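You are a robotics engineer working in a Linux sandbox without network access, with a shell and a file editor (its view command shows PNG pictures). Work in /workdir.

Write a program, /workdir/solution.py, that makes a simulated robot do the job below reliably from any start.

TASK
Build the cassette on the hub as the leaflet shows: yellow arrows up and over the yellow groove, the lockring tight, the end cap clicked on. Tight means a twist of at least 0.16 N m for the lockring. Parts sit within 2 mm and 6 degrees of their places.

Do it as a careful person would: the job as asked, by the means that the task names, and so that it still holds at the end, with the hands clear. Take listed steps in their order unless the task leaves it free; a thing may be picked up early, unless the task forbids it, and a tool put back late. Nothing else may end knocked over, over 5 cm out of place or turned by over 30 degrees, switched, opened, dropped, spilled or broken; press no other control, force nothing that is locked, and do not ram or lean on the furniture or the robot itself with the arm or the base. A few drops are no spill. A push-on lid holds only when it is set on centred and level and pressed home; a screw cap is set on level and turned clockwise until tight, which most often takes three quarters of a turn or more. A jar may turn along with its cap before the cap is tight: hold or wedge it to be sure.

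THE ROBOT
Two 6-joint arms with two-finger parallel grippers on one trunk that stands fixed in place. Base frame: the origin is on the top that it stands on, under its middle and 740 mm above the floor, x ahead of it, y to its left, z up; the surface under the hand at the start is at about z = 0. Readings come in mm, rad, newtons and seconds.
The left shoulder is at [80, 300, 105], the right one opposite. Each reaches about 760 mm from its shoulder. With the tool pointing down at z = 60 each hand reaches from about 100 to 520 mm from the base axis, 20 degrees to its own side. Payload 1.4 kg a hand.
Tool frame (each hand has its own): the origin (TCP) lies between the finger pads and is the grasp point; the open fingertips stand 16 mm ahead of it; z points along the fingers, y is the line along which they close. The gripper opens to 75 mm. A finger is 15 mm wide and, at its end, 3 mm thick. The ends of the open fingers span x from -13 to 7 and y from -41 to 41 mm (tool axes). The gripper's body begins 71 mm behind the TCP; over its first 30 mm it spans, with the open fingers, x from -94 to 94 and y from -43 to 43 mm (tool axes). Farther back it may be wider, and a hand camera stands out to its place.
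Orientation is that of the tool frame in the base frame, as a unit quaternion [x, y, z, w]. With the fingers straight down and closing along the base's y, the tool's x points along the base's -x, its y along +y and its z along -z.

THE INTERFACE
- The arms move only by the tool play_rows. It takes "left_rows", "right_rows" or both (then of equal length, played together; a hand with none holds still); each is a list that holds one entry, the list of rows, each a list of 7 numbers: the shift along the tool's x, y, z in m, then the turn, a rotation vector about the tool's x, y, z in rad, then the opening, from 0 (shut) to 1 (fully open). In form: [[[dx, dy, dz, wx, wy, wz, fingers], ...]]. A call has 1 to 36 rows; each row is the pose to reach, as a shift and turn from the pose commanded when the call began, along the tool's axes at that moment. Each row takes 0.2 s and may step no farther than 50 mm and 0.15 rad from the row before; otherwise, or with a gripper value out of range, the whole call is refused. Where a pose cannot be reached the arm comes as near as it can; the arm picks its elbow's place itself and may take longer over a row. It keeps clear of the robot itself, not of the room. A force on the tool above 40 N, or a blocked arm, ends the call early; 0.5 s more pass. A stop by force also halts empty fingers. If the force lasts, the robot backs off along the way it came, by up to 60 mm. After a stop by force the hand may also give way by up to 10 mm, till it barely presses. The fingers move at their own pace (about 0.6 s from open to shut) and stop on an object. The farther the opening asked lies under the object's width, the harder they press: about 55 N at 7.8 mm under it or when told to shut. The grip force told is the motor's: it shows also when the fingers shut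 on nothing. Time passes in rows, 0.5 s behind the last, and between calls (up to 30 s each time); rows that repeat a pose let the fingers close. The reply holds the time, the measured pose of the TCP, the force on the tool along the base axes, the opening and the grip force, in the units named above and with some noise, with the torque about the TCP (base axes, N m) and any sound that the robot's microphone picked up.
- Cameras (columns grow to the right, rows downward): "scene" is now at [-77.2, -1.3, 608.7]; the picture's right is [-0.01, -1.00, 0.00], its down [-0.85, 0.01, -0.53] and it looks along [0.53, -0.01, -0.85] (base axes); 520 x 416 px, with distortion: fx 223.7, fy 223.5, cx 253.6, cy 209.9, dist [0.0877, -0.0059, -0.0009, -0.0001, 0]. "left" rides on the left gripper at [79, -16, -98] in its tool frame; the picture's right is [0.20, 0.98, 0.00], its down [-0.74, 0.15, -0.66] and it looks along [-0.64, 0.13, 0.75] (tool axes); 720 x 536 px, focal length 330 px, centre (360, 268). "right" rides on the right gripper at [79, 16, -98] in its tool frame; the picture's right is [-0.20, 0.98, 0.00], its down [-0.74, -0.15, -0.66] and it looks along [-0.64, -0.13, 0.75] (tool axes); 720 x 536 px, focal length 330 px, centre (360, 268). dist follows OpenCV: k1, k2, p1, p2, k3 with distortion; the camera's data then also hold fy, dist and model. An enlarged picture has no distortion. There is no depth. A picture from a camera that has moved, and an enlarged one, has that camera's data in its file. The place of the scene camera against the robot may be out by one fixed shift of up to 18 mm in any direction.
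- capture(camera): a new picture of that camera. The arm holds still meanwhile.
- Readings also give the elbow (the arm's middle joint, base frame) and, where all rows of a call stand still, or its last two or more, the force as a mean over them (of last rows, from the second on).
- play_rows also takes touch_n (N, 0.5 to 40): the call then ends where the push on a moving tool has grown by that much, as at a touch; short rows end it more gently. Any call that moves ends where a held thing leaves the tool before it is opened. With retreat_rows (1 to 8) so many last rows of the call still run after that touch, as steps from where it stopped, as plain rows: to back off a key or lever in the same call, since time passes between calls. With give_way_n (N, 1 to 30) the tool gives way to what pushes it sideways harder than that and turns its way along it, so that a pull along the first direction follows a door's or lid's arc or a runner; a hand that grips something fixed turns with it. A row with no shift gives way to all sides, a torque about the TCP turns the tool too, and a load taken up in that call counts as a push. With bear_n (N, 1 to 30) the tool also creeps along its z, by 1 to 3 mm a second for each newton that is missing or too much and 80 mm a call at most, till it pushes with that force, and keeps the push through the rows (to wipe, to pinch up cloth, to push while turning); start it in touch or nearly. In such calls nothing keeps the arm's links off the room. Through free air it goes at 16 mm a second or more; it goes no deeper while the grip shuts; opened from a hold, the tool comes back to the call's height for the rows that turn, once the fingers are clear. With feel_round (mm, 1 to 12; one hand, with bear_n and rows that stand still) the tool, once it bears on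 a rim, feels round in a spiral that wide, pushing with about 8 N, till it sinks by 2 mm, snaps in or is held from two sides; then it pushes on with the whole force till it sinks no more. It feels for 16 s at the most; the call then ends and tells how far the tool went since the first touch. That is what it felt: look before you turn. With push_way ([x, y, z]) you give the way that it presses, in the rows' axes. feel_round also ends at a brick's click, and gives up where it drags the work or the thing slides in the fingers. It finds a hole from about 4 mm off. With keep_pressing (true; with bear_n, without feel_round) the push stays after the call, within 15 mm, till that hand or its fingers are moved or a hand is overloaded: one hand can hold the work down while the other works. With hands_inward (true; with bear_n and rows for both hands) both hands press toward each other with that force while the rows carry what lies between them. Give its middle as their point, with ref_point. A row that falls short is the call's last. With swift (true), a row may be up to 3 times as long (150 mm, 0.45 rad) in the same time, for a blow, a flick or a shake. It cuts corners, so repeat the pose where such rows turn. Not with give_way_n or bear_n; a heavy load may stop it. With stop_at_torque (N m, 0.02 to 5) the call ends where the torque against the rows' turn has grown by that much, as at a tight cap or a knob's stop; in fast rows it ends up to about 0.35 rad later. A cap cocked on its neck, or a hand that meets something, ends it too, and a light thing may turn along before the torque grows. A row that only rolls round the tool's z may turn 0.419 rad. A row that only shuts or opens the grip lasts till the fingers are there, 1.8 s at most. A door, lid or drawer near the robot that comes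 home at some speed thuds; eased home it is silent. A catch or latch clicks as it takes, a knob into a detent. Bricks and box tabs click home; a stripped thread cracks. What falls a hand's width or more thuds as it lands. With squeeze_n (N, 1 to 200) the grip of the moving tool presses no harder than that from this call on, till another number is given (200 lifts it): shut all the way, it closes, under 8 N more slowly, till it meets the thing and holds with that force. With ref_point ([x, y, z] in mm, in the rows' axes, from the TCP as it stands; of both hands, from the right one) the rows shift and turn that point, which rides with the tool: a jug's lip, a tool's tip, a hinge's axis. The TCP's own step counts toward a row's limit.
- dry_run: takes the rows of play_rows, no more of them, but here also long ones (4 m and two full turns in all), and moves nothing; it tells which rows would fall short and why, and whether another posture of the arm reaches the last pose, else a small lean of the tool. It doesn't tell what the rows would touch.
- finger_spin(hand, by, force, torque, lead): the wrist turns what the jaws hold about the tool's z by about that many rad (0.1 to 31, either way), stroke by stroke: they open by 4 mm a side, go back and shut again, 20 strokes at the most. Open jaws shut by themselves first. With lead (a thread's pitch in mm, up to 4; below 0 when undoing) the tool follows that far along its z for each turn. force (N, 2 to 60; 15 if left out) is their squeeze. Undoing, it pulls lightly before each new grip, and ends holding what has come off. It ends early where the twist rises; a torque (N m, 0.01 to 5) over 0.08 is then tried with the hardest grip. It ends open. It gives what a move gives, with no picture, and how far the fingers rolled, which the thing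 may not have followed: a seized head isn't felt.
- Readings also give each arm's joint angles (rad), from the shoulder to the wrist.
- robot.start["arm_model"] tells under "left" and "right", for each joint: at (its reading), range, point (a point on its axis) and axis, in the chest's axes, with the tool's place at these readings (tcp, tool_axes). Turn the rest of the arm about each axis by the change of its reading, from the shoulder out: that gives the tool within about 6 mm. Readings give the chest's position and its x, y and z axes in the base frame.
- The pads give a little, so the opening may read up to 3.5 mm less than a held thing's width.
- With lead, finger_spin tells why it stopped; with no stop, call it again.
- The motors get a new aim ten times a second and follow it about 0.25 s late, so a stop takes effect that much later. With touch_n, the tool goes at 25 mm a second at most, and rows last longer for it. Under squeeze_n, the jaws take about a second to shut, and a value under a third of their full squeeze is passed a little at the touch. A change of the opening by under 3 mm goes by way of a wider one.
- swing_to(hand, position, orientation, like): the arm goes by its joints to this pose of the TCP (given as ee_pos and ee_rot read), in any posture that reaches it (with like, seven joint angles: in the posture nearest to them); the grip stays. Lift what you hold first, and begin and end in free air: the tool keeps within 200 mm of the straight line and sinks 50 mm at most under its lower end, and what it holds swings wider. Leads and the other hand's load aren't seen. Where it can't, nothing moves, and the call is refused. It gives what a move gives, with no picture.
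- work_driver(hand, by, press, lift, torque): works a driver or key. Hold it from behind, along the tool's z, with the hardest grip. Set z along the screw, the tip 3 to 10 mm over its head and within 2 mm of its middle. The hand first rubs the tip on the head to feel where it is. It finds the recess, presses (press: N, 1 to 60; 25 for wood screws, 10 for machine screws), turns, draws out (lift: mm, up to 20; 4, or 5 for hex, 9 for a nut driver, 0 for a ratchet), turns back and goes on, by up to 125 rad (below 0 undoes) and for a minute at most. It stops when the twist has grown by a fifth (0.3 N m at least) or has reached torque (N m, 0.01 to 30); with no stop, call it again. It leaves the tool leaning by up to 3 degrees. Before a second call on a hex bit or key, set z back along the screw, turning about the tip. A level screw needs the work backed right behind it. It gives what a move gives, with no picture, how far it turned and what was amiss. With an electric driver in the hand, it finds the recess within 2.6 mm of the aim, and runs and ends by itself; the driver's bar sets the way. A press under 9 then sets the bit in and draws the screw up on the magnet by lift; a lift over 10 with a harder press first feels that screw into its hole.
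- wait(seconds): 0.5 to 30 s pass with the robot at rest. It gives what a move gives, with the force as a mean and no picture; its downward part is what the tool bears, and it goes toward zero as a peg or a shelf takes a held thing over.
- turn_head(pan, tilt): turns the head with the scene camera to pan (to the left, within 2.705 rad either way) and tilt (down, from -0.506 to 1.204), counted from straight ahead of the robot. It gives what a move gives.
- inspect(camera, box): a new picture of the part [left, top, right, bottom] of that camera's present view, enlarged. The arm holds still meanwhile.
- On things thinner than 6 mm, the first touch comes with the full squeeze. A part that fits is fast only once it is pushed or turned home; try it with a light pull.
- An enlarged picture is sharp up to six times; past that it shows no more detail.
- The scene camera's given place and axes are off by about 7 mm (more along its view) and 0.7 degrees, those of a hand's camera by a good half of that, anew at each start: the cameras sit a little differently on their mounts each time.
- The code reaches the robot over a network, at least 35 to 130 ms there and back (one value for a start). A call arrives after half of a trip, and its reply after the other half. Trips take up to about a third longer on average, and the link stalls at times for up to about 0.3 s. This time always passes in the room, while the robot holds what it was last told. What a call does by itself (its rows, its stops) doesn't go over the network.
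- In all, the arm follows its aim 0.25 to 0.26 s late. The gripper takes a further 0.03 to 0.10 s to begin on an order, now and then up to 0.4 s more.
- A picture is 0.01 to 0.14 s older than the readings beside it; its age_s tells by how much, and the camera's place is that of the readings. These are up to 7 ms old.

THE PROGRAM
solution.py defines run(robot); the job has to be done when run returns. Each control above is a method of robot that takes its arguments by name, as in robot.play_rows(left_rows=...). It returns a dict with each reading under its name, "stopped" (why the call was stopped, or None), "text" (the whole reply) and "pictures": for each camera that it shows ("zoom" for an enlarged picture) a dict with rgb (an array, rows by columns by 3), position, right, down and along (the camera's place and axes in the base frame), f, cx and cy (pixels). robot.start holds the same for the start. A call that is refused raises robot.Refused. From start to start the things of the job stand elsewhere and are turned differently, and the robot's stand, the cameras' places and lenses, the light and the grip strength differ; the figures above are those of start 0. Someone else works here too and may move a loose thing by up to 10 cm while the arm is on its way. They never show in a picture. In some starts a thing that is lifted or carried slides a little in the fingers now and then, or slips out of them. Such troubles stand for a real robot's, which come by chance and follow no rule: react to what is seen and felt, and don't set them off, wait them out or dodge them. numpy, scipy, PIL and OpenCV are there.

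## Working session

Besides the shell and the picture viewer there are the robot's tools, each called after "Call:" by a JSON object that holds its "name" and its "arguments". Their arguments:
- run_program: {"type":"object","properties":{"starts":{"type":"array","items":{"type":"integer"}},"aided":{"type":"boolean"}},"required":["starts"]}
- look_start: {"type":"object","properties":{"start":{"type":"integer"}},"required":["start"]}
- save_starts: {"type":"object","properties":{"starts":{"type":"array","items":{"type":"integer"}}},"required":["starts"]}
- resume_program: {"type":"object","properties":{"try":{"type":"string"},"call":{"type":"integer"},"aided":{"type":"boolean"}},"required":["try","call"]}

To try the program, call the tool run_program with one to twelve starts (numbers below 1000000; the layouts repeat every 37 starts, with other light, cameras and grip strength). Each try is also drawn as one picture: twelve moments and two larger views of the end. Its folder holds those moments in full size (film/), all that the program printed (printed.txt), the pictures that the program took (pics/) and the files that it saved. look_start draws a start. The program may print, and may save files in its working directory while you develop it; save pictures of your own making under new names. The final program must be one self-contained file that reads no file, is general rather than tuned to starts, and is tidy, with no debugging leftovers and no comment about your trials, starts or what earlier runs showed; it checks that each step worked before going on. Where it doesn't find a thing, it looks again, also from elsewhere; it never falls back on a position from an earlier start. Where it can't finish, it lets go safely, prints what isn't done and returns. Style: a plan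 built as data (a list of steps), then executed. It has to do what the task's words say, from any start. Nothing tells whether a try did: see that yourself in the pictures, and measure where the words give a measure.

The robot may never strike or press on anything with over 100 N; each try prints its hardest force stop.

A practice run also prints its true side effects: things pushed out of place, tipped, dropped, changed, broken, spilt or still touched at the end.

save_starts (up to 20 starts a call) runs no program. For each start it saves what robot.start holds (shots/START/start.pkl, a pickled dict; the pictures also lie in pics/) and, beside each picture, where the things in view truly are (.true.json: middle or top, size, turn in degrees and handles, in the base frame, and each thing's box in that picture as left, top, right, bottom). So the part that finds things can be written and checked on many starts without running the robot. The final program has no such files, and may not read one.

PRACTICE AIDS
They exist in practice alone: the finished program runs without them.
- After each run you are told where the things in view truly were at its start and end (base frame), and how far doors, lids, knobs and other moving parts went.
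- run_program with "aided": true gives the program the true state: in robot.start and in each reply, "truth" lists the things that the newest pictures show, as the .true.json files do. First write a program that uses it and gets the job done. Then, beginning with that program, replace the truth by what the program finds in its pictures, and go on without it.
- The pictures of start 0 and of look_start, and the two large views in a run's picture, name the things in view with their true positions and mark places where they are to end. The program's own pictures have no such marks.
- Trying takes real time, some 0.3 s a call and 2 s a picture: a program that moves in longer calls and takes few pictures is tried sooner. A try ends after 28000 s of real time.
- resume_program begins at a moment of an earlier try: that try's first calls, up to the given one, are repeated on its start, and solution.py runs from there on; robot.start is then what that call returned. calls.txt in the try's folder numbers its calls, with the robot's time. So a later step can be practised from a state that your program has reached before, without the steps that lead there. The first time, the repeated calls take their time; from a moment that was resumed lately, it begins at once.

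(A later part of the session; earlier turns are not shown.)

```bash
cd /workdir && cat src/i_handling.py
```

```text
# ------------------------------------------------------------------------------------ handling

SEAT_TURN = rz(180)


def joint_rating(first, second):
    """Ratings of all pairs; the worse of the two counts most."""
    return np.minimum(first[:, None], second) + 0.2 * (first[:, None] + second)


def alike(part, grips):
    """Which grips can stand in for each other: a round part may be set down with another turn."""
    return np.eye(len(grips.styles), dtype=bool) if part.shape.teeth else grips.styles[:, None] == grips.styles


def only_best(ratings, within):
    return np.where(ratings > ratings.max() - within, ratings, -np.inf)


class Handling(Survey):
    """Takes parts and carries them."""

    def go(self, arm, goal, opening=None, ignore=(), room=40):
        """Travels. The other arm makes way if it blocks, or leaves less than some mm of room at the goal."""
        q = arm.posture(goal)
        try:
            if self.apart(arm, q[None], opening)[0] > room:
                return arm.travel(q, opening, ignore)
        except Trouble:
            pass
        self.other(arm).travel(RESTING)
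        arm.travel(q, opening, ignore)

    def carrier(self, part):
        return next((arm for arm in self.arms if arm.held is part), None)

    def withdraw(self):
        """Takes the hands out of close quarters after something went wrong: an empty one backs off, a full one rises."""
        for arm in sorted(self.arms, key=lambda arm: bool(arm.held)):
            here = arm.pose()
            rise = np.clip(self.over_hub(22)[2, 3] - arm.held.pose()[2, 3], 10, 60) if arm.held else 0
            goal = shift(0, 0, rise) @ here if arm.held else here @ shift(0, 0, -30)
            poses = np.array([between(here, goal, share) for share in (0, 0.5, 0.75, 1)])
            q, room = arm.solve(poses)
            gaps = self.clearance(arm, q)
            best = np.where(room > 0.01, gaps, -np.inf).argmax()
            if gaps[0] < 15 and best:
                if not arm.held:
                    arm.fingers_to(max(arm.opening, arm.width + 4))
                arm.glide(poses[best], 6)

    # ---- choosing grips

    def rate(self, arm, poses, width, ignore, needed):
        """How good each of some ways is. A way is a column of tool poses; each row has to keep the
        distance in needed. A way that cannot be gone gets minus infinity."""
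        q, room = arm.solve(poses)
        room = room.min(0)
        able = np.flatnonzero(room > 0.05)
        rating = np.full(len(room), -np.inf)
        if len(able):
            spare = np.min([self.clearance(arm, row[able], width, ignore, []) - least for row, least in zip(q, needed)], 0)
            rating[able] = np.where(spare > 0, np.sqrt(np.minimum(room[able] / 0.4, 1)) + 0.7 * np.sqrt(np.clip(spare / 15, 0, 1)), -np.inf)
        return rating - 0.03 * arm.cramp(q).max(0)

    def rate_picks(self, arm, part, grips, here=None):
        """Ratings of grips for taking a part from where it is, or from another pose. The table
        cannot be higher there than the part's lowest point. Grips like those tried in vain count less."""
        here, shape = part.pose() if here is None else here, part.shape
        lowest = here[2, 3] + min(0, shape.height * here[2, 2]) - shape.radius * norm(here[:2, 2])
        here = shift(0, 0, np.clip(self.table.pose()[2, 3] - lowest, 0, 5)) @ here
        poses = np.array([here @ grips.poses, here @ grips.backed_off(20), shift(0, 0, 30) @ here @ grips.poses])
        rating = self.rate(arm, poses, grips.opening, (part, self.holder(part)), (1.5, 8, 8)) - grips.costs
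        for tried in self.tried:
            rating -= 0.25 * (norm((poses[0] @ arm.camera.value - tried)[:, :3, 3]) < 35)
        if not grips.pinch:
            swayed = np.array([poses[0] @ ry(tilt) for tilt in (-5, 5)])
            rating -= 0.3 * np.isinf(self.rate(arm, swayed, grips.opening, (part, self.holder(part)), (0, 0)))
        return rating

    def holder(self, part):
        return part.parent if part.parent in self.fixtures else None

    def over_hub(self, height):
        return self.hub.pose() @ shift(0, 0, height) @ SEAT_TURN

    def on_hub(self):
        return [thing for thing in self.things if self.hub in (thing, thing.parent)]

    def rate_places(self, arm, part, grips):
        low = part.shape.entry - 7
        poses = np.array([self.over_hub(low) @ grips.poses, self.over_hub(28) @ grips.poses,
                          self.over_hub(low) @ grips.backed_off(15)])
        rating = self.rate(arm, poses, grips.opening, self.on_hub(), (5, 10, 8)) - grips.costs
        if grips.pinch:
            for height in np.linspace(self.stack_top() + 4, low, 3, endpoint=False):
                deep = self.over_hub(height) @ grips.poses
                rating -= 0.17 * np.isinf(self.rate(arm, deep[None], 6, self.on_hub() + [self.stand], (2,)))
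        if part.shape.threaded:
            able = np.isfinite(rating).reshape(36, -1)
            sweep = np.cumprod([np.roll(able, k, 0) for k in range(1, 13)], 0).sum(0).ravel()
            rating = np.where(sweep > 2, 0.5 * rating + 0.08 * sweep, -np.inf)
        return rating

    def stack(self):
        """The sprockets and spacers on the hub, lowest first."""
        return sorted((part for part in self.parts.values() if part.parent is self.hub and not part.shape.colour),
                      key=lambda part: part.value[2, 3])

    def stack_top(self):
        return sum(part.shape.height for part in self.stack()) - 36.2

    def choose(self, part, grips, picks, places):
        """The rating of the best grip for both taking a part and setting it down, and its number for each."""
        ratings = np.where(alike(part, grips), joint_rating(picks, places), -np.inf)
        return ratings.max(), *np.unravel_index(ratings.argmax(), ratings.shape)

    def poses_in_air(self):
        """Random poses in the free room between the arms."""
        poses = shifts(*self.random.uniform((220, -220, 180), (420, 160, 340), (8000, 3)).T)
        poses[:, :3, :3] = Rotation.from_quat(self.random.normal(size=(len(poses), 4))).as_matrix()
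        return poses

    def meeting(self, giver, part, ours, offered, theirs, wanted):
        """The best way to pass a part to the other hand, by the ratings of the grips for each: the
        two grips and the pose of the part, or None."""
        taker = self.other(giver)
        first, second = (np.flatnonzero(np.isfinite(rating)) for rating in (offered, wanted))
        if not len(first) or not len(second):
            return None
        (these, radii), (those, sizes) = giver.hand_balls(ours.opening), taker.hand_balls(theirs.opening)
        needed = radii + 0.035 * norm(these) + (sizes + 0.035 * norm(those))[:, None] + 1
        those = apply(theirs.poses[second], those)
        gaps = np.array([(distances(those, balls) - needed).min((1, 2)) for balls in apply(ours.poses[first], these)])
        worth = np.where(gaps > 0, joint_rating(offered[first], wanted[second]) + 0.04 * np.minimum(gaps, 12), -np.inf)
        poses, best = self.poses_in_air(), (-np.inf, None)
        for k in np.argsort(-worth - 0.2 * self.random.random(worth.shape), None)[:min(20, np.isfinite(worth).sum())]:
            i, j = first[k // len(second)], second[k % len(second)]
            able = poses[giver.solve(poses @ ours.poses[i])[1] > 0.12]
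            (q, room), (p, space) = (arm.solve(np.array([able @ grip.poses, able @ grip.backed_off(20)]))
                                     for arm, grip in ((giver, ours[i]), (taker, theirs[j])))
            room = np.minimum(room.min(0), space.min(0))
            for n in np.argsort(-room)[:12]:
                rating = worth.flat[k] + np.sqrt(np.clip(room[n] / 0.4, 0, 1))
                if (room[n] > 0.12 and rating > best[0]
                        and self.clearance(giver, q[:, n], ours.opening, (part,), []).min() > 30
                        and self.clearance(taker, p[:, n], theirs.opening, (part,), []).min() > 30
                        and (self.clearance(taker, p[:, n], theirs.opening, (part,), q[:1, n]) > (2, 12)).all()):
                    best = rating, (ours[i], theirs[j], able[n])
        return best[1]

    def relay(self, giver, part, ours, offered):
        """Meetings that bring a part into a good grip for the hub. Where the hands would be in each
        other's way, they pass it to and fro by pinches, about a third of a turn further each time."""
        finals, pinches, meetings = placing_grips(part.shape), pinch_grips(part.shape), []
        places = np.array([np.where(alike(part, finals), self.rate_places(arm, part, finals), -np.inf).max(1) for arm in self.arms])
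        places = dict(zip(self.arms, only_best(places, 0.4)))
        for _ in range(5 * np.isfinite(offered).any()):
            taker = self.other(giver)
            last = self.meeting(giver, part, ours, offered, finals, places[taker])
            if last:
                return meetings + [last]
            off = np.abs(wrap(pinches.sides() - ours.sides()[offered.argmax()] - 120))
            further = np.where(off < 75, 1.5 - pinches.costs - (off - 12).clip(0) / 30, -np.inf)
            meetings.append(self.meeting(giver, part, ours, offered, pinches, further))
            if not meetings[-1]:
                break
            giver, ours, offered = taker, meetings[-1][1][None], np.array([1.5])
        return []

    # ---- looking

    def look_round(self, arm):
        """Places a hand against the fixtures."""
        return self.fit([self.picture(arm.camera)], self.fixtures)

    def close_up(self, camera, part):
        margin = 6 + 2 * norm(part.doubt(camera)[:3])
        return self.picture(camera, apply(part.pose(), (0, 0, part.shape.height / 2)), max(part.shape.radius + margin, 28))

    def tinted(self, picture, part):
        """Whether a part's colour shows where the part is believed to be."""
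        shape = part.shape
        body = apply(part.pose(), np.vstack([level(circle(0.85 * shape.radius, 20)[0], z * shape.height) for z in (0.5, 0.7, 0.9)]))
        body = body[~self.hidden(body, picture.camera.pose()[:3, 3], part)]
        return len(body) > 0 and picture.sample(picture.colour(shape.colour), picture.project(body)).mean() > 0.3

    def recognise(self, picture, part):
        """Fits a part to a picture if its edges and its colour are there."""
        kept = self.belief.keep()
        if self.fit([picture], list(filter(None, (part, self.holder(part)))), {part: 0.34}):
            if not part.shape.colour or self.tinted(picture, part):
                return True
        self.belief.restore(kept)
        return False

    def spot(self, arm, part):
        """Finds a part in a close picture, though it may have moved a little."""
        picture = self.close_up(arm.camera, part)
        for doubt in (0.2, 1.5, 4):
            part.loosen(spread(doubt, np.multiply(1.5 * doubt, (1, 1, 0.5 * bool(part.shape.teeth)))))
            if self.recognise(picture, part):
                return
        raise Missing(part)

    def read_arrow(self, picture, part):
        """Finds a sprocket and its arrow."""
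        turns, middle = np.arange(-180.0, 180), part.shape.spots[0][1].mean(0)
        for _ in range(3):
            fitted = self.recognise(picture, part)
            poses = part.pose() @ rz(turns)
            hidden = self.hidden(apply(poses, middle[None])[:, 0], picture.camera.pose()[:3, 3], part)
            scores = self.scan(picture, part.shape, poses) * ~hidden
            near = wrap(turns - turns[scores.argmax()])
            if scores.max() < 0.4 or scores[np.abs(near) > 25].max() > 0.7 * scores.max():
                return False
            turn = wrap(turns[scores.argmax()] + np.average(near, weights=scores ** 4 * (np.abs(near) < 25)))
            if fitted and abs(turn) < 5:
                part.unread = False
                return True
            part.value = part.value @ rz(turn)
            part.loosen(spread(0.3, (0, 0, 3)))
        return False

    def nearer_arm(self, point):
        return min(self.arms, key=lambda arm: norm(point[:2] - (60, -300 * arm.side)))

    def study(self, left):
        """Reads the arrows of some sprockets, from as few places as will do."""
        for attempt in range(len(left) + 3):
            if not left:
                return
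            middle = np.mean([part.pose()[:3, 3] for part in (left if attempt == 0 else left[:1])], 0)
            arm = self.nearer_arm(middle)
            way = left[0].pose()[:3, 2] + (-0.3, 0, 0.9) + self.random.normal(size=3) * 0.1 * min(attempt, 3)
            self.go(arm, self.viewpoint(arm, middle, 270 if attempt == 0 else 200, way), SLIT)
            self.look_round(arm)
            left = [part for part in left
                    if not (arm.camera.shows(part.pose()[:3, 3]) and self.read_arrow(self.close_up(arm.camera, part), part))]

    def read_in_hand(self, arm, part):
        """Shows a held sprocket to the head's camera, one face after the other, until its arrow is read."""
        eye = self.scene.pose()[:3, 3]
        for _ in range(6):
            part.turn_over(spread(1.2, 2.5))
            poses = self.poses_in_air()
            q, room = arm.solve(poses @ inv(part.value))
            facing = (poses[:, :3, 2] * unit(eye - poses[:, :3, 3])).sum(1).clip(None, 0.85) * (room > 0.15)
            some = np.argsort(-facing)[:60]
            hidden = [arm.hides(apply(poses[k], level(circle(21, 12)[0], 0)), eye, q[k]).mean() for k in some]
            best = some[(facing[some] - hidden - 2 * (self.clearance(arm, q[some], others=[]) < 30)).argmax()]
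            self.other(arm).travel(RESTING)
            arm.travel(q[best])
            self.look_round(arm)
            if self.read_arrow(self.close_up(self.scene, part), part):
                return
        raise Trouble(f"the arrow of the {part.name} is not in sight")

    # ---- taking

    def grasp(self, arm, part, grip):
        """Closes on a part from a little way off."""
        self.look_round(arm)
        self.spot(arm, part)
        near = grip.backed_off(-3 if grip.pinch else 3)
        arm.glide(part.pose() @ near, 6)
        self.spot(arm, part)
        arm.settle(part.pose() @ near, 3, 2, tries=2)
        arm.glide(part.pose() @ grip.poses, 5)
        for attempt in range(3):
            if attempt:
                arm.fingers_to(grip.opening)
            arm.settle(part.pose() @ grip.poses, 1.6 if grip.pinch else 1.0, 1.2, tries=3)
            if grip.kind == "edge":
                arm.glide(part.pose() @ shift(0, 0, -11) @ grip.poses, 2)
            arm.fingers_to(0, squeeze_n=grip.squeeze)
            if abs((inv(part.pose()) @ arm.pose() - grip.poses)[2, 3]) < grip.play:
                break
        if abs(arm.width - grip.width + 1) > (6 if grip.kind == "edge" else 3):
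            arm.fingers_to(grip.opening)
            arm.glide(part.pose() @ grip.backed_off(20), 6)
            raise Missing(part)

    def clasp(self, arm, part, grip):
        """Lets a part ride with a hand, centred between its pads."""
        ideal, believed = inv(grip.poses), inv(arm.pose()) @ part.pose()
        turn = offset(ideal, believed)[3:] * ([0, 0, 1] if grip.pinch else [1, 1, 0])
        value = ideal @ frame(turn=turn)
        value[[0, 2], 3] = believed[[0, 2], 3]
        yaw = 2.5 * bool(part.shape.teeth)
        part.put(arm.tool, value, spread((1.5, 1.5, 0.5), (0.8, 0.8, yaw)) if grip.pinch else spread(1.0, (2.5, 2.5, yaw)))
        arm.held, arm.hold = part, grip
        self.sounds.clear()

    def approach(self, arm, part, grip, travel):
        """Goes to a little way off a grip. A hand that is to pinch first rolls aside, to see the face."""
        goal = arm.solve(part.pose() @ grip.backed_off(20))[0]
        if grip.pinch:
            views = goal + np.outer([-0.7, -0.5, 0.5, 0.7], np.eye(6)[5])
            sight = np.abs((inv(part.pose()) @ forward(arm.side, views) @ arm.camera.value)[:, 2, 3])
            sight *= (arm.solve(forward(arm.side, views))[1] > 0.02) & (self.clearance(arm, views, grip.opening, (part,)) > 8)
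            if sight.any():
                travel(arm, views[sight.argmax()], grip.opening, (part,))
                self.look_round(arm)
                self.spot(arm, part)
        travel(arm, part.pose() @ grip.backed_off(20), grip.opening, (part,))

    def take(self, arm, part, grip):
        self.tried.append(part.pose() @ grip.poses @ arm.camera.value)
        self.approach(arm, part, grip, self.go)
        self.grasp(arm, part, grip)
        self.tried.clear()
        self.clasp(arm, part, grip)
        arm.glide(shift(0, 0, 30) @ arm.pose(), 6)

    def hand_over(self, part, pick, place, pose):
        giver = self.carrier(part)
        taker = self.other(giver)
        self.go(giver, pose @ inv(part.value), room=15)
        self.look_round(giver)
        self.spot(giver, part)
        self.approach(taker, part, place, Arm.travel)
        self.grasp(taker, part, place)
        self.clasp(taker, part, place)
        giver.held = None
        giver.fingers_to(pick.opening)
        giver.glide(giver.pose() @ shift(0, 0, -pick.entry - 25), 8)

    def pass_on(self, part, meetings=()):
        """Passes a held part from hand to hand until the grip suits the hub. Where no meetings are
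        given, or one has failed, they are planned from the grip as it is."""
        for _ in range(3):
            arm = self.carrier(part)
            try:
                meetings = meetings or self.relay(arm, part, arm.hold.like(inv(part.value)[None]), np.array([1.5]))
                for meeting in meetings:
                    self.hand_over(part, *meeting)
            except (Trouble, Missing):
                if not self.carrier(part):
                    raise
                self.withdraw()
                meetings = ()
            if meetings:
                if not part.shape.teeth:
                    arm = self.carrier(part)
                    turns = arm.hold.like(rz(np.arange(0, 360, 10)) @ arm.hold.poses)
                    part.value = part.value @ rz(-10 * self.rate_places(arm, part, turns).argmax())
                return
        raise Trouble(f"the {part.name} cannot be brought into a good grip")

    def fetch(self, part):
        """Gets a part into a hand that can set it on the hub. Returns False if it lies too awkwardly."""
        grips = placing_grips(part.shape)
        picks = {arm: self.rate_picks(arm, part, grips) for arm in self.arms}
        choices = {arm: self.choose(part, grips, picks[arm], self.rate_places(arm, part, grips)) for arm in self.arms}
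        arm = max(self.arms, key=lambda arm: choices[arm][0] + 0.1 * arm.side)
        rating, pick, place = choices[arm]
        if rating < 0.95 and grips.pinch:
            relays = {giver: self.relay(giver, part, grips, offered)
                      for giver, offered in zip(self.arms, only_best(np.array(list(picks.values())), 0.5))}
            giver = min(self.arms, key=lambda arm: len(relays[arm]) or np.inf)
            if relays[giver] and rating < 1.1 - 0.15 * len(relays[giver]):
                self.take(giver, part, relays[giver][0][0])
                self.pass_on(part, relays[giver])
                return True
        if np.isfinite(rating):
            self.take(arm, part, grips[pick])
            part.value = part.value @ grips.poses[pick] @ inv(grips.poses[place])
        return np.isfinite(rating)

    def scoop(self, part):
        """Takes a sprocket or a spacer that lies anyhow with the grip that has most room, and passes it on."""
        offers = []
        for grips in (edge_grips(part.shape), pinch_grips(part.shape), placing_grips(part.shape)):
            fingers = apply(part.pose() @ grips.poses, [(-1.5, side * (grips.opening / 2 + 2), 8) for side in (-1, 1)])
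            room = self.room_at(fingers.reshape(-1, 3), part).reshape(-1, 2).min(1)
            offers += [(self.rate_picks(arm, part, grips) + 0.05 * room.clip(0, 11), arm, grips) for arm in self.arms]
        ratings, arm, grips = max(offers, key=lambda offer: offer[0].max())
        if np.isinf(ratings.max()):
            raise Missing(part, "is out of reach")
        self.take(arm, part, grips[(ratings + 0.1 * self.random.random(len(ratings))).argmax()])
        self.spot(arm, part)
        if part.unread:
            self.read_in_hand(arm, part)
        self.pass_on(part)

    # ---- putting aside

    def room_at(self, points, part):
        """How far points are from all things but one part."""
        return np.min([block_distance(apply(inv(thing.pose()), points), np.array(thing.shape.bulk)) for thing in self.things
                       if thing.shape.bulk and thing is not part and not thing.lost], 0)

    def free_spot(self, part):
        """A place on the table between the arms with room around it."""
        spots = level(grid(np.arange(150, 400, 10), np.arange(-240, 60, 10)), self.table.pose()[2, 3])
        room = np.minimum(self.room_at(spots, part), norm(spots[:, :2] - self.hub.pose()[:2, 3]) - 90)
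        return shift(*spots[(np.minimum(room, 65) - 0.1 * norm(spots[:, :2] - (220, -100))).argmax()])

    def set_down(self, part, spot):
        arm = self.carrier(part)
        self.go(arm, shift(0, 0, 30) @ spot @ inv(part.value))
        self.look_round(arm)
        self.recognise(self.close_up(arm.camera, part), part)
        arm.glide(shift(0, 0, 6) @ spot @ inv(part.value), 5)
        arm.settle(shift(0, 0, 4) @ spot, 2.5, 3, part.value, 2)
        arm.glide(shift(0, 0, -1) @ spot @ inv(part.value), 2)
        arm.held = None
        arm.fingers_to(arm.hold.opening)
        part.put(self.table, inv(self.table.pose()) @ shift(*part.pose()[:2, 3], self.table.pose()[2, 3]), spread((3, 3, 1), (1, 1, 0)))
        arm.glide(shift(0, 0, 10) @ arm.pose() @ shift(0, 0, -25 - arm.hold.entry * arm.hold.pinch), 6)

    def put_aside(self, arm):
        """Lays down what a hand holds, as flat as the grip allows. It has to be found again."""
        part = arm.held
        turn, tilt, spin, gap = grid(np.arange(0, 360, 30), np.arange(0, 181, 20), np.arange(0, 360, 30), (1, 7)).T
        upright, slope = polar(1, tilt).T
        spots = self.free_spot(part) @ shifts(0, 0, gap + part.shape.radius * slope - part.shape.height * upright.clip(None, 0))
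        spots = spots @ rz(turn) @ ry(tilt) @ rz(spin)
        tools = np.array([spots, shift(0, 0, 30) @ spots]) @ inv(part.value)
        ratings = self.rate(arm, tools, arm.hold.opening, (part,), (2, 8)) - 2 * slope - gap / 15
        if np.isinf(ratings.max()):
            raise Trouble(f"there is no place to lay the {part.name} down")
        self.set_down(part, spots[ratings.argmax()])
        part.lost, part.unread = True, bool(part.shape.teeth)

    def stand_up(self, part):
        """Stands the lockring or the end cap upright at a free spot. If it has to be turned over, it changes hands."""
        spot, tops, unders = self.free_spot(part), placing_grips(part.shape), underside_grips(part.shape)
        settings = {arm: self.rate_picks(arm, part, tops, spot) for arm in self.arms}
        (rating, pick, place), arm = max(((self.choose(part, tops, self.rate_picks(arm, part, tops), settings[arm]), arm)
                                          for arm in self.arms), key=lambda choice: choice[0][0])
        if np.isfinite(rating):
            self.take(arm, part, tops[pick])
            part.value = part.value @ tops.poses[pick] @ inv(tops.poses[place])
            return self.set_down(part, spot)
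        offers = [(self.rate_picks(arm, part, grips), arm, grips) for arm in self.arms for grips in (unders, tops)]
        for picks, arm, grips in sorted(offers, key=lambda offer: -offer[0].max()):
            meeting = self.meeting(arm, part, grips, picks, tops, settings[self.other(arm)])
            if meeting:
                self.take(arm, part, meeting[0])
                self.hand_over(part, *meeting)
                return self.set_down(part, spot)
        raise Missing(part, "is out of reach")
```

```bash
cd /workdir && cat src/m_job.py src/k_finding.py
```

```text
# ----------------------------------------------------------------------------------------- job

class Job(Closing):
    """The steps of the plan. Each can be begun again from whatever a failed try has left."""

    def clear_away(self, key):
        """Moves a loose part that would end up under the cassette."""
        part = self.parts[key]
        self.find(part)
        if norm(part.pose()[:2, 3] - self.hub.pose()[:2, 3]) < 130:
            self.stand_up(part)

    def read_arrows(self, *keys):
        """Sees how some sprockets are turned, and looks for those that are not in their holders."""
        parts = [self.parts[key] for key in keys]
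        self.study([part for part in parts if part.unread and not part.lost])
        for part in parts:
            if part.unread:
                self.find(part)

    def lies_on_hub(self, part):
        """Whether a part is on the hub already; if it is lost, it is looked for first."""
        if part.lost:
            self.find(part)
        move, turn = self.error(part)
        return norm(move[:2]) < 3 and move[2] < part.shape.engaged + 1.5 and norm(turn[:2]) < 12

    def pick_up(self, part):
        if part.unread or not self.fetch(part):
            if not part.shape.colour:
                return self.scoop(part)
            self.stand_up(part)
            if not self.fetch(part):
                raise Trouble(f"no hand can take the {part.name} to the hub")

    def thread_on(self, part):
        """Takes a part and works it onto the hub. Returns the hand, which still holds it."""
        self.pick_up(part)
        regrip = False
        for attempt in range(4):
            if regrip and not part.shape.colour:
                self.pass_on(part)
            arm = self.carrier(part)
            try:
                self.bring(arm, part)
                if attempt and part.shape.teeth:
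                    self.read_arrow(self.close_up(self.watchers[0], part), part)
                regrip = arm.hold.pinch and not len(self.way_down(arm, part))
                if not regrip:
                    self.thread(arm, part)
                    return arm
            except (Trouble, Missing):
                if not arm.held or attempt > 1:
                    raise
                self.withdraw()
                regrip = attempt > 0
        raise Trouble(f"the {part.name} does not go on the hub")

    def mount(self, key):
        """Sets a sprocket or a spacer on the splines and sees that it lies on the stack."""
        part = self.parts[key]
        if self.lies_on_hub(part):
            part.attach(self.table, spread(0, 0))
            self.expect_seated(part)
            self.watchers = [self.scene]
        else:
            self.let_down(self.thread_on(part), part)
        for tamped, mm in enumerate((0.8, 0.8, 1.3)):
            if tamped:
                self.press(part, 2 * BORE + 4, 7)
            if any(self.seated(part, camera, mm) for camera in self.watchers):
                return
        raise Missing(part)

    def screw_on(self, key):
        """Screws the lockring down until it has stood a firm twist at its seat twice; a snug one counts half."""
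        part, firm = self.parts[key], 0
        if self.lies_on_hub(part):
            part.attach(self.hub, spread(0, 0))
        else:
            arm = self.thread_on(part)
            self.other(arm).travel(RESTING)
            self.stroke(arm, 3)
            self.leave(arm, part, -1.5)
        for _ in range(28):
            arm = self.take_ring(part)
            height = self.height(part)
            degrees, twist = self.stroke(arm, 3 * (height > -2.3))
            self.leave(arm, part, max(height - RING_PITCH * degrees / 360, RING_SEAT))
            self.spot(arm, part)
            firm = firm * (degrees < 45) + 0.5 * (twist > SNUG_TWIST) + 0.5 * (twist > FIRM_TWIST)
            if firm >= 2:
                break
        if firm < 2 or self.height(part) > RING_SEAT + 1.8:
            raise Trouble("the lockring is not tight at its seat")

    def click_on(self, key):
        """Pushes the end cap on until it snaps."""
        part = self.parts[key]
        if self.lies_on_hub(part):
            part.attach(self.hub, spread(0, 0))
        else:
            arm = self.thread_on(part)
            self.push_home(arm)
            self.leave(arm, part, 3.5)
            self.watch(part)
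        if not self.snapped():
            self.press(part, 12, 28)
        if not self.snapped():
            raise Trouble("the end cap has not clicked")

    def stand_clear(self):
        for arm in self.arms:
            arm.travel(RESTING)

    def recover(self, trouble):
        """Frees the hands after a step has failed."""
        self.withdraw()
        for arm in self.arms:
            if arm.held:
                self.put_aside(arm)
        if isinstance(trouble, Missing):
            trouble.part.lost = True

    def perform(self, step, *arguments):
        """Tries a step until it works, and frees the hands after each failure. Returns whether it worked."""
        for _ in range(5):
            try:
                step(self, *arguments)
                return True
            except Exception as trouble:
                self.report(step, trouble)
                try:
                    self.recover(trouble)
                except Exception as further:
                    self.report(Job.recover, further)
        return False

    @staticmethod
    def report(step, trouble):
        print(f"{step.__name__}: {trouble}")


LEAFLET_ORDER = "25 s1 23 s2 21 s3 19 s4 17 s5 15 s6 14 s7 13 12 11".split()
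PLAN = [
    (Job.open_view,),
    (Job.find_fixtures,),
    (Job.calibrate,),
    (Job.clear_away, "lockring"),
    (Job.clear_away, "end cap"),
    (Job.read_arrows, "14", "13", "12", "11"),
    (Job.read_arrows, "25", "23", "21", "19", "17", "15"),
    *((Job.mount, key) for key in LEAFLET_ORDER),
    (Job.screw_on, "lockring"),
    (Job.click_on, "end cap"),
    (Job.stand_clear,),
]


def run(robot):
    job = Job(robot)
    for done, step in enumerate(PLAN):
        if not job.perform(*step):
            print("Not done:", "; ".join(" ".join([step.__name__, *arguments]) for step, *arguments in PLAN[done:]))
            job.perform(Job.stand_clear)
            return
    print("The cassette is built.")


# ------------------------------------------------------------------------------------- finding

class Finding(Stacking):
    """Finds parts that lie loose."""

    def ground_at(self, point):
        """What lies under a point: the table or a base plate, and the height of its top."""
        for plate in (self.stand, self.tray, self.rack):
            if (np.abs(apply(inv(plate.pose()), point)[:2]) < plate.shape.bulk[0][3:5]).all():
                return plate, apply(plate.pose(), (0, 0, PLATE))[2]
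        return self.table, self.table.pose()[2, 3]

    def on_bench(self, points):
        x, y, _ = apply(inv(self.stand.pose()), points).T
        return (points[..., 0] > 20) & (x < 290) & (y > -560) & (y < 400)

    def blobs(self, picture, part):
        """Poses at which a patch of the part's colour and about its size shows, likeliest first."""
        shape, eye, found = part.shape, picture.camera.pose()[:3, 3], []
        mask = cv2.morphologyEx((picture.colour(shape.colour) > 0.5).astype(np.uint8), cv2.MORPH_CLOSE, np.ones((3, 3)))
        _, _, stats, middles = cv2.connectedComponentsWithStats(mask)
        for area, pixel in zip(stats[1:, 4], middles[1:]):
            point = picture.ground(pixel, self.table.pose()[2, 3] + shape.height / 2)
            point = picture.ground(pixel, self.ground_at(point)[1] + shape.height / 2)
            seen = apply(inv(picture.camera.pose()), point)
            share = area * (seen[2] / picture.focal) ** 2 * seen[2] / norm(seen) / (3 * shape.radius ** 2)
            arrow = norm(apply(inv(self.stand.pose()), point)[:2] - (-33, 0)) < 7 and share < 0.6
            if seen[2] > 0 and 0.15 < share < 2.5 and self.on_bench(point) and not arrow and not self.hidden(point[None], eye, part)[0]:
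                found.append((abs(np.log(share)), shift(*point - (0, 0, shape.height / 2))))
        return [pose for _, pose in sorted(found, key=lambda entry: entry[0])]

    def tracing(self, picture, point):
        sights = [Sight(picture, thing, self.hidden) for thing in self.things if thing.shape.walls and not thing.lost]
        return Tracing(picture, point, self.covered(picture, point[2], [self.leaflet]), sights, self.table.pose()[2, 3])

    def rings(self, picture, part):
        """Poses at which the edges of a sprocket or a spacer show, likeliest first."""
        tracing, found = self.tracing(picture, picture.ground(picture.size / 2, PLATE)), []
        points = picture.ground(grid(*(np.arange(0, size, max(2, 2.5 * tracing.zoom)) for size in picture.size)), PLATE)
        points = points[self.on_bench(points)]
        slopes, turns = np.array([(0, 0)] + [(slope, turn) for slope in (28, 60) for turn in range(0, 360, 90)]).T
        tilts = rz(turns) @ ry(slopes)
        poses = shifts(*points.T) @ tilts[:, None]
        sights = unit(picture.camera.pose()[:3, 3] - points)
        scores = np.array([tracing.rate(circle(BORE, 20), some, 2.5) for some in poses])
        scores *= (1 - slopes / 220)[:, None] * (tilts[:, :3, 2] @ sights.T > 0.45)
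        for _ in range(min(10, len(points))):
            tilt, k = np.unravel_index(scores.argmax(), scores.shape)
            raised = sights[k] / sights[k, 2] * part.shape.radius * np.sin(np.radians(slopes[tilt]))
            found.append(trace(tracing, part.shape, shift(*raised) @ poses[tilt, k], self.random))
            scores[:, norm(points - points[k]) < 14] = -1
        return [pose for score, pose in sorted(found, key=lambda entry: -entry[0]) if score > 0.27]

    def candidates(self, picture, part):
        return self.blobs(picture, part) if part.shape.colour else self.rings(picture, part)

    def guesses(self, picture, part, seed):
        """Ways in which a part may lie near a seed pose: the pose, its doubt and a bonus for the likelier ones."""
        shape, toothed = part.shape, bool(part.shape.teeth)
        if shape.colour:
            middle, down = shift(*apply(seed, (0, 0, shape.height / 2))), shift(0, 0, -shape.height / 2)
            lying = shift(*picture.ground(picture.project(middle[:3, 3]), self.ground_at(middle[:3, 3])[1] + shape.radius))
            return ([(middle @ turn @ down, spread(4, (1.3, 1.3, 0)), 0.1) for turn in (np.eye(4), rx(180))]
                    + [(middle @ rz(yaw) @ ry(25) @ down, spread(5, (14, 14, 0)), 0) for yaw in range(0, 360, 90)]
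                    + [(lying @ rz(yaw) @ ry(90) @ down, spread((3, 4, 4), (10, 4, 0)), 0) for yaw in range(0, 360, 20)])
        _, pose = trace(self.tracing(picture, seed[:3, 3]), shape, seed, self.random)
        collar = (shape.height - SHEET) * toothed
        below = picture.ground(picture.project(pose[:3, 3]), self.ground_at(pose[:3, 3])[1] - collar / 2)
        flat = shift(*below) @ hinge(2, np.arctan2(pose[1, 0], pose[0, 0]))
        return [(seed, spread(1.5, (3, 3, 3 * toothed)), 0), (pose, spread(2, (5, 5, 3 * toothed)), 0),
                (flat, spread((2, 2, 0.4 + collar / 2), (0.5, 0.5, 3 * toothed)), 0.04)]

    def mind_ends(self, picture, part):
        """Turns the end cap round if its ends were mistaken. Its top has a groove round it and the narrower bore."""
        def tones(lines):
            return picture.sample(picture.tone.sum(2), picture.project(apply(part.pose(), np.array(lines))))

        eye = unit(apply(inv(part.pose()), picture.camera.pose()[:3, 3]) - (0, 0, 8))
        if abs(eye[2]) > 0.55:
            rings = tones([level(circle(radius, 36)[0], 16 * (eye[2] > 0)) for radius in (5.5, 6.8, 8.5)])
            right, wrong = np.median(np.abs(np.diff(rings, axis=0)), 1)[::1 if eye[2] > 0 else -1]
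        else:
            side, heights = polar(part.shape.radius, np.degrees(np.arctan2(eye[1], eye[0])) + np.arange(-45, 46, 3)), np.arange(2.3, 4, 0.1)
            below, on, above = tones([[[level(side, z + beside) for z in end] for end in (16 - heights, heights)]
                                      for beside in (-0.9, 0, 0.9)]).mean(-1)
            right, wrong = np.abs(below + above - 2 * on).max(1)
        if wrong > 2 * right + 0.8:
            part.put(part.parent, part.value @ shift(0, 0, part.shape.height) @ rx(180), spread(1.5, (2, 2, 0)))
            self.recognise(picture, part)

    def identify(self, arm, part, seed):
        """Tries the ways in which a part may lie against a close picture."""
        picture = self.picture(arm.camera, apply(seed, (0, 0, part.shape.height / 2)), max(part.shape.radius + 14, 34))
        kept, last, best = self.belief.keep(), part.pose(), (0.38 if part.shape.colour else 0.45, None)
        for pose, sigma, bonus in self.guesses(picture, part, seed):
            part.put(self.table, inv(self.table.pose()) @ pose, sigma)
            if self.recognise(picture, part) and self.quality[part] + bonus > best[0]:
                if part.shape.colour or abs(unit(apply(inv(part.pose()), arm.camera.pose()[:3, 3]))[2]) > 0.35:
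                    best = self.quality[part] + bonus, self.belief.keep()
            self.belief.restore(kept)
        if best[1]:
            self.belief.restore(best[1])
            moved = (np.abs(offset(last, part.pose())) > spread(3, 4)).any()
            part.lost, part.unread = False, part.unread or moved and bool(part.shape.teeth)
            if part is self.parts["end cap"]:
                self.mind_ends(picture, part)
            if part.unread:
                if apply(inv(part.pose()), arm.camera.pose()[:3, 3])[2] < 0:
                    part.turn_over(spread(1, 2))
                self.read_arrow(picture, part)

    def open_side(self, point):
        """The direction from which a point near the hub is best seen."""
        away = np.r_[point[:2] - self.hub.pose()[:2, 3], 0]
        return unit(away) * np.clip(1 - norm(away) / 160, 0, 1) * (norm(away) > 20) + (0, 0, 1)

    def examine(self, part, seeds):
        """Has a close look at some poses that lie together, and at what else shows around them."""
        point, face = seeds[0][:3, 3], seeds[0][:3, 2]
        arm = self.nearer_arm(point + (0, -60, 0))
        way = self.open_side(point) + (-0.3, 0, 0) + (0 if part.shape.colour else 0.7 * face * (1, 1, 0))
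        try:
            self.go(arm, self.viewpoint(arm, point, 190, way + 0.15 * self.random.normal(size=3)), SLIT)
        except Trouble:
            return
        picture = self.picture(arm.camera)
        self.fit([picture], self.fixtures)
        for seed in [seed for seed in self.candidates(picture, part) if norm(seed[:2, 3] - point[:2]) < 130][:3] + seeds:
            if part.lost:
                self.identify(arm, part, seed)

    def overviews(self, part):
        """Pictures of the bench: from the head first, then from the hands wherever nothing was seen yet."""
        stand = self.stand.pose()
        unseen = apply(stand, level(grid(np.arange(-270, 271, 15), np.arange(-540, 381, 15)), PLATE + 6))
        behind = apply(inv(self.leaflet.parent.pose()), unseen)
        unseen = unseen[((behind[:, 0] < 0) | (np.abs(behind[:, 1]) > LEAFLET[0] / 2)) & (self.room_at(unseen, part) > 5)]
        for arm in self.arms:
            arm.travel(RESTING)
        for k in range(18):
            if k < 3:
                picture = self.picture(self.scene, apply(stand, (0, (0, -330, 250)[k], 0)), 240)
            else:
                wanted = np.exp(-0.5 * norm((unseen - stand[:3, 3] - (0, -80, 0)) / (150, 300, 1e3)) ** 2)
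                point = unseen[(np.exp(-0.5 * (distances(unseen, unseen) / 60) ** 2) @ wanted).argmax()]
                unseen, arm = unseen[norm(unseen - point) > 25], self.nearer_arm(point + (0, -60, 0))
                try:
                    self.go(arm, self.viewpoint(arm, point, 300, self.open_side(point)), SLIT)
                except Trouble:
                    continue
                picture = self.picture(arm.camera)
                self.fit([picture], self.fixtures)
            eye = picture.camera.pose()
            near = (apply(inv(eye), unseen)[:, 2] > 50) & (norm(unseen - eye[:3, 3]) < 1.8 * picture.focal)
            unseen = unseen[~(near & picture.inside(picture.project(unseen), 15) & ~self.hidden(unseen, eye[:3, 3], part))]
            yield picture
            if len(unseen) < 3:
                return

    def find(self, part):
        """Looks for a part until it is recognised from near by: first where it last was, then all over the bench."""
        seeds, seen, part.lost = [part.pose()], part.parent, True
        part.attach(self.table, spread(0, 0))
        if norm(self.error(part)[0]) < 80:
            seeds += [self.over_hub(part.shape.entry), self.over_hub(self.stack_top())]
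        if seen:
            self.examine(part, seeds)
        for picture in self.overviews(part) if part.lost else ():
            for seed in self.candidates(picture, part)[:3]:
                self.examine(part, [seed])
                if not part.lost:
                    return
        if part.lost:
            raise Trouble(f"the {part.name} is not to be found")
```

```bash
cd /workdir && sed -n 1,140p runs/031_start46/dev.txt | cut -c1-220
```

```text
0 CHECKPOINT
0 ===== open_view t 0
2    play r 15 lag [ 0.06  0.08 -0.33 -0.1   0.21 -0.19] F [-1.5  0.  -3.7] w 75.0 g 0.0  
3 fit ['rightx2.3'] OK right fin q0.83 d5.7/0.1 t0.2
4    play r 18 lag [-0.15  0.02 -0.01 -0.13  0.02  0.09] F [ 0.5  0.7 -1.5] w 75.0 g 0.0  
5 fit ['rightx2.4'] OK right fin q0.82 d0.0/0.1 t0.0
6    play r 9 lag [ 0.01 -0.02  0.46 -0.34  0.08  0.19] F [ 1.   2.9 -2.4] w 75.0 g 0.0  
8    play l 14 lag [-0.11 -0.21  0.14 -0.28  0.02 -0.26] F [1.5 1.7 6.4] w 75.0 g 0.1  
9 fit ['leftx2.3'] OK left fing q0.81 d3.3/0.4 t0.1
10    play l 18 lag [-0.1   0.28  0.07  0.05  0.03  0.08] F [1.2 0.2 0.7] w 75.0 g 0.0  
11 fit ['leftx2.3'] OK left fing q0.82 d0.0/0.1 t0.1
12    play l 9 lag [ 0.06 -0.09  0.61 -0.63  0.22  0.12] F [ 0.6 -0.9 -0.7] w 75.0 g 0.0  
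12 CHECKPOINT
12 ===== find_fixtures t 23.4
19 fit ['scenex3.0'] OK hub q0.74 d17.1/0.4 freehub q0.63 d17.8/0.4 rack q0.77 d13.6/0.5 t1.0
19 fit ['scenex2.7'] OK hub q0.75 d1.3/0.1 freehub q0.64 d1.3/0.1 tray q0.76 d8.1/0.2 t0.5
19 fit ['scenex2.2'] OK hub q0.77 d0.3/0.0 freehub q0.64 d0.2/0.0 leaflet q0.68 d15.9/0.1 t0.3
19 CHECKPOINT
19 ===== calibrate t 26.1
20    play r 29 lag [ 0.08  0.07 -0.06  0.11 -0.03 -0.07] F [-2.  -0.2 -1.4] w 7.9 g 0.1  
21 fit ['rightx1.0'] OK hub q0.62 d11.5/1.8 freehub q0.57 d11.6/1.8 tray q0.76 d17.7/1.8 rack q0.62 d5.7/1.8 t0.9
22    play r 8 lag [ 0.06  0.27 -0.28  0.24  0.43 -0.09] F [ 0.   1.  -0.3] w 7.9 g 0.0  
23 fit ['rightx1.0'] OK tray q0.77 d1.8/0.1 t0.2
24    play r 11 lag [ 0.2   0.23 -0.3   0.07 -0.02  0.15] F [-0.1 -0.5  0.2] w 7.9 g 0.0  
25 fit ['rightx1.0'] OK hub q0.63 d2.2/0.2 freehub q0.55 d2.3/0.2 tray q0.76 d1.7/0.2 rack q0.81 d2.7/0.2 t0.3
26 fit ['rightx3.4'] OK freehub q0.51 d0.4/0.1 hub q0.56 d0.3/0.1 t0.1
27    play r 13 lag [ 0.03 -0.24 -0.17  0.12  0.02  0.09] F [3.7 2.3 3.4] w 7.9 g 0.1  
28 fit ['rightx1.0'] OK hub q0.64 d3.1/0.2 freehub q0.62 d3.4/0.2 tray q0.69 d3.1/0.2 t0.9
29 fit ['rightx3.2'] OK freehub q0.50 d0.3/0.0 hub q0.54 d0.3/0.0 t0.2
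30    play r 14 lag [ 0.52 -0.4   0.38 -0.44  0.42 -0.06] F [ 2.   1.3 -3.7] w 7.9 g 0.1  
31    play l 32 lag [ 0.14  0.16  0.26 -0.16 -0.07  0.17] F [-1.8  2.2 -1.8] w 7.9 g 0.1  
32 fit ['leftx1.0'] OK hub q0.53 d8.0/2.5 freehub q0.56 d4.6/2.5 tray q0.74 d15.6/2.5 rack q0.76 d2.7/2.5 t0.8
33    play l 8 lag [ 0.06 -0.19  0.16  0.12  0.22  0.01] F [ 4.6 -1.6  2.7] w 7.9 g 0.0  
34 fit ['leftx1.0'] OK hub q0.61 d3.2/0.4 rack q0.78 d2.6/0.4 t0.4
35    play l 9 lag [ 0.23  0.4  -0.4  -0.02 -0.09  0.23] F [ 3.8 -0.5  1.1] w 7.9 g 0.0  
36 fit ['leftx1.0'] OK hub q0.68 d3.0/0.3 freehub q0.56 d2.9/0.3 tray q0.78 d3.8/0.3 rack q0.69 d2.3/0.3 t0.3
37 fit ['leftx3.3'] OK freehub q0.52 d0.3/0.0 hub q0.54 d0.3/0.0 t0.1
38    play l 10 lag [ 0.22 -0.29 -0.13  0.33  0.65  0.36] F [ 1.2 -0.4  0.2] w 7.9 g 0.1  
39 fit ['leftx1.0'] OK hub q0.63 d1.1/0.3 freehub q0.60 d1.5/0.3 tray q0.75 d2.3/0.3 rack q0.78 d0.3/0.3 t0.4
40 fit ['leftx3.3'] OK freehub q0.52 d0.2/0.1 hub q0.53 d0.1/0.0 t0.1
41    play l 17 lag [ 0.54 -0.15  0.14 -0.34  0.34  0.06] F [ 0.7 -1.5 -0.3] w 7.9 g 0.1  
41 right off [ 0.03 -0.23 -0.1  -1.1   0.53  1.8 ] sag [ 0.    0.03  0.11  0.18 -0.11  0.  ] rest [ 0.01  0.   -0.    0.01  0.01  0.  ] sd [0.24 0.47 0.84 0.43 0.29 0.35]
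41 left off [ 0.55 -0.89  0.63 -1.68  1.5   1.57] sag [ 0.    0.03  0.09 -0.21  0.25  0.  ] rest [ 0.01  0.   -0.   -0.    0.01  0.  ] sd [0.19 0.56 0.93 0.5  0.27 0.33]
41 hub [352.11 -29.93  -0.29] [-0.    0.02 -0.14]
41 freehub [352.26 -29.89 141.16] [-0.    0.06 -0.14]
41 tray [ 355.58 -245.23   -0.23] [-0.    0.02 -0.13]
41 rack [337.61 184.85  -0.24] [-0.    0.02 -0.12]
41 leaflet [546.47 -82.45  -0.34] [ -0.06 -58.98  -0.11]
41 CHECKPOINT
41 ===== clear_away lockring t 71.9
41 >> find lockring t 71.9
42    play r 1 lag [-0.15 -0.29  0.27 -0.28 -0.25 -0.16] F [ 0.7 -0.6  0.5] w 7.9 g 0.2  
43    play l 1 lag [ 0.54 -0.12  0.07 -0.28  0.28 -0.07] F [ 0.2 -0.6  0.1] w 7.9 g 0.0  
44 >> examine lockring  t 73.6
45    play r 17 lag [ 0.08  0.24  0.15 -0.48 -0.15  0.29] F [ 0.1 -1.4 -0.2] w 7.9 g 0.1  
46 fit ['rightx1.0'] OK hub q0.59 d2.4/0.4 tray q0.71 d2.0/0.4 rack q0.64 d3.5/0.4 t0.2
46 >> identify right lockring  t 77.9
47 fit ['rightx3.6'] OK lockring q0.72 d2.5/0.3 t0.2
47 fit ['rightx3.6'] REJECTED lockring q0.33 d0.0/0.0 t0.2
47 fit ['rightx3.6'] OK lockring q0.75 d3.1/24.6 t0.2
47 fit ['rightx3.6'] OK lockring q0.46 d0.9/22.7 t0.2
47 fit ['rightx3.6'] OK lockring q0.42 d1.2/15.5 t0.2
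47 fit ['rightx3.6'] OK lockring q0.38 d2.8/17.4 t0.2
47 fit ['rightx3.6'] REJECTED lockring q0.15 d0.0/0.0 t0.2
47 fit ['rightx3.6'] REJECTED lockring q0.08 d0.0/0.0 t0.4
47 fit ['rightx3.6'] REJECTED lockring q0.11 d0.0/0.0 t0.3
47 fit ['rightx3.6'] REJECTED lockring q0.13 d0.0/0.0 t0.2
47 fit ['rightx3.6'] REJECTED lockring q0.13 d0.0/0.0 t0.2
47 fit ['rightx3.6'] REJECTED lockring q0.11 d0.0/0.0 t0.2
47 fit ['rightx3.6'] REJECTED lockring q0.11 d0.0/0.0 t0.2
47 fit ['rightx3.6'] REJECTED lockring q0.09 d0.0/0.0 t0.3
47 fit ['rightx3.6'] REJECTED lockring q0.10 d0.0/0.0 t0.3
47 fit ['rightx3.6'] REJECTED lockring q0.09 d0.0/0.0 t0.4
47 fit ['rightx3.6'] REJECTED lockring q0.14 d0.0/0.0 t0.3
47 fit ['rightx3.6'] REJECTED lockring q0.12 d0.0/0.0 t0.4
47 fit ['rightx3.6'] REJECTED lockring q0.12 d0.0/0.0 t0.3
47 fit ['rightx3.6'] REJECTED lockring q0.09 d0.0/0.0 t0.4
47 fit ['rightx3.6'] REJECTED lockring q0.10 d0.0/0.0 t0.4
47 fit ['rightx3.6'] REJECTED lockring q0.09 d0.0/0.0 t0.4
47 fit ['rightx3.6'] REJECTED lockring q0.07 d0.0/0.0 t0.3
47 fit ['rightx3.6'] REJECTED lockring q0.12 d0.0/0.0 t0.4
47 IDENT lockring seed [199.47  11.68   0.57] (array([199.09,   9.92,   2.19]), array([ 0., -0.,  1.]), 'yaw', 0, 'unread', False)
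47 CHECKPOINT
47 ===== clear_away end cap t 77.9
47 >> find end cap t 77.9
48    play r 17 lag [ 0.8  -0.07 -0.28  0.15  0.83  0.43] F [ 1.   1.  -0.9] w 7.9 g 0.0  
49    play l 1 lag [ 0.37 -0.16  0.21 -0.33  0.17 -0.03] F [ 1.1 -0.8  0.8] w 7.9 g 0.0  
50 >> examine end cap  t 87.8
51    play r 19 lag [ 0.09  0.12  0.28 -0.32 -0.25  0.37] F [-0.5 -0.3  0.3] w 7.9 g 0.0  
52 fit ['rightx1.0'] OK hub q0.53 d1.4/0.3 freehub q0.73 d1.2/0.3 tray q0.78 d0.7/0.3 t0.4
52 >> identify right end cap  t 92.5
53 fit ['rightx3.8'] OK end cap q0.49 d3.1/0.8 t0.2
53 fit ['rightx3.8'] OK end cap q0.50 d4.5/1.0 t0.2
53 fit ['rightx3.8'] OK end cap q0.65 d5.5/13.3 t0.2
53 fit ['rightx3.8'] OK end cap q0.68 d5.6/16.8 t0.3
53 fit ['rightx3.8'] OK end cap q0.49 d2.3/19.0 t0.2
53 fit ['rightx3.8'] OK end cap q0.47 d3.8/20.4 t0.2
53 fit ['rightx3.8'] REJECTED end cap q0.16 d0.0/0.0 t0.3
53 fit ['rightx3.8'] REJECTED end cap q0.18 d0.0/0.0 t0.2
53 fit ['rightx3.8'] REJECTED end cap q0.15 d0.0/0.0 t0.3
53 fit ['rightx3.8'] REJECTED end cap q0.16 d0.0/0.0 t0.2
53 fit ['rightx3.8'] REJECTED end cap q0.20 d0.0/0.0 t0.2
53 fit ['rightx3.8'] REJECTED end cap q0.22 d0.0/0.0 t0.3
53 fit ['rightx3.8'] REJECTED end cap q0.21 d0.0/0.0 t0.2
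53 fit ['rightx3.8'] REJECTED end cap q0.19 d0.0/0.0 t0.1
53 fit ['rightx3.8'] REJECTED end cap q0.19 d0.0/0.0 t0.3
53 fit ['rightx3.8'] REJECTED end cap q0.17 d0.0/0.0 t0.4
53 fit ['rightx3.8'] REJECTED end cap q0.19 d0.0/0.0 t0.5
53 fit ['rightx3.8'] REJECTED end cap q0.20 d0.0/0.0 t0.4
53 fit ['rightx3.8'] REJECTED end cap q0.23 d0.0/0.0 t0.4
53 fit ['rightx3.8'] REJECTED end cap q0.19 d0.0/0.0 t0.3
53 fit ['rightx3.8'] REJECTED end cap q0.18 d0.0/0.0 t0.2
53 fit ['rightx3.8'] REJECTED end cap q0.21 d0.0/0.0 t0.3
53 fit ['rightx3.8'] REJECTED end cap q0.21 d0.0/0.0 t0.4
53 fit ['rightx3.8'] REJECTED end cap q0.15 d0.0/0.0 t0.4
53 IDENT end cap seed [414.83  -1.     0.63] (array([412.81,  -4.53,  -3.8 ]), array([0.15, 0.18, 0.97]), 'yaw', 89, 'unread', False)
53 >> stand_up end cap t 92.5
53 >> take right end cap  t 92.5
54    play r 16 lag [ 0.11  0.25 -0.04  0.03  0.18 -0.12] F [0.2 1.  0.5] w 31.9 g 0.0  
55 fit ['rightx1.0'] OK hub q0.43 d1.0/0.4 freehub q0.42 d0.7/0.4 tray q0.62 d1.2/0.4 rack q0.58 d2.3/0.4 t0.3
56 fit ['rightx4.6'] REJECTED end cap q0.17 d0.0/0.0 t0.1
56 fit ['rightx4.6'] OK end cap q0.48 d5.9/11.6 t0.1
57    play r 3 lag [-0.42  0.48  0.61  0.45 -0.47 -0.2 ] F [4.7 6.8 3.4] w 31.9 g 0.1  
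58 fit ['rightx4.2'] OK end cap q0.57 d1.7/0.2 t0.1
59    play r 1 lag [-0.48  0.76  0.6   1.09  0.14 -0.35] F [-2.1 -1.2  2.9] w 31.9 g 0.1  
60    play r 1 lag [-0.68  1.03  0.66  1.67  0.42 -0.35] F [-1.7  1.8  3.5] w 31.9 g 0.0  
61    play r 4 lag [-1.16  2.65  1.35  0.28  1.18 -0.6 ] F [-4.6  2.3  9.7] w 31.9 g 0.0  
62    play r 1 lag [-1.48  3.64  1.8  -0.62  1.57 -0.76] F [-6.3  0.5 13.5] w 31.9 g 0.1  
63    play r 2 lag [-1.19  2.51  1.    1.61  1.17 -0.82] F [-2.3  2.   7.7] w 2.2 g 24.2 {'squeeze_n': 25} 
64    play r 2 lag [-1.18  2.49  1.02  1.61  1.17 -0.81] F [-2.5  3.   7.3] w 32.3 g 0.1  
65    play r 1 lag [-1.24  2.47  1.37  1.7   1.28 -0.99] F [-3.   3.8  8.6] w 32.3 g 0.1  
66    play r 1 lag [-1.29  2.52  1.63  1.95  1.42 -1.13] F [-0.6  5.8  9.1] w 32.3 g 0.0  
67    play r 1 lag [-1.32  2.59  1.83  2.23  1.6  -1.16] F [-1.6  4.3  9.1] w 32.3 g 0.0  
68    play r 2 lag [-1.38  2.65  1.7   2.44  1.34 -1.23] F [-0.8  4.6  9.3] w 2.4 g 23.4 {'squeeze_n': 25} 
69    play r 2 lag [-1.37  2.72  1.59  2.59  1.28 -1.21] F [-1.7  5.4  8.9] w 32.6 g 0.1  
70    play r 1 lag [-1.45  2.77  1.79  2.89  1.22 -1.21] F [-3.5  3.6  7.6] w 32.6 g 0.0  
71    play r 1 lag [-1.53  2.86  1.99  3.22  1.16 -1.26] F [ 0.   6.8 10.2] w 32.6 g 0.0  
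72    play r 1 lag [-1.55  2.89  2.23  3.45  1.19 -1.29] F [-0.7  6.   9.8] w 32.6 g 0.0  
73    play r 2 lag [-1.54  2.87  2.24  3.46  1.17 -1.39] F [-2.4  3.7 10. ] w 2.6 g 23.8 {'squeeze_n': 25} 
74    play r 2 lag [-1.54  2.87  2.24  3.46  1.17 -1.39] F [-1.3  5.3 10.2] w 31.7 g 0.1  
```

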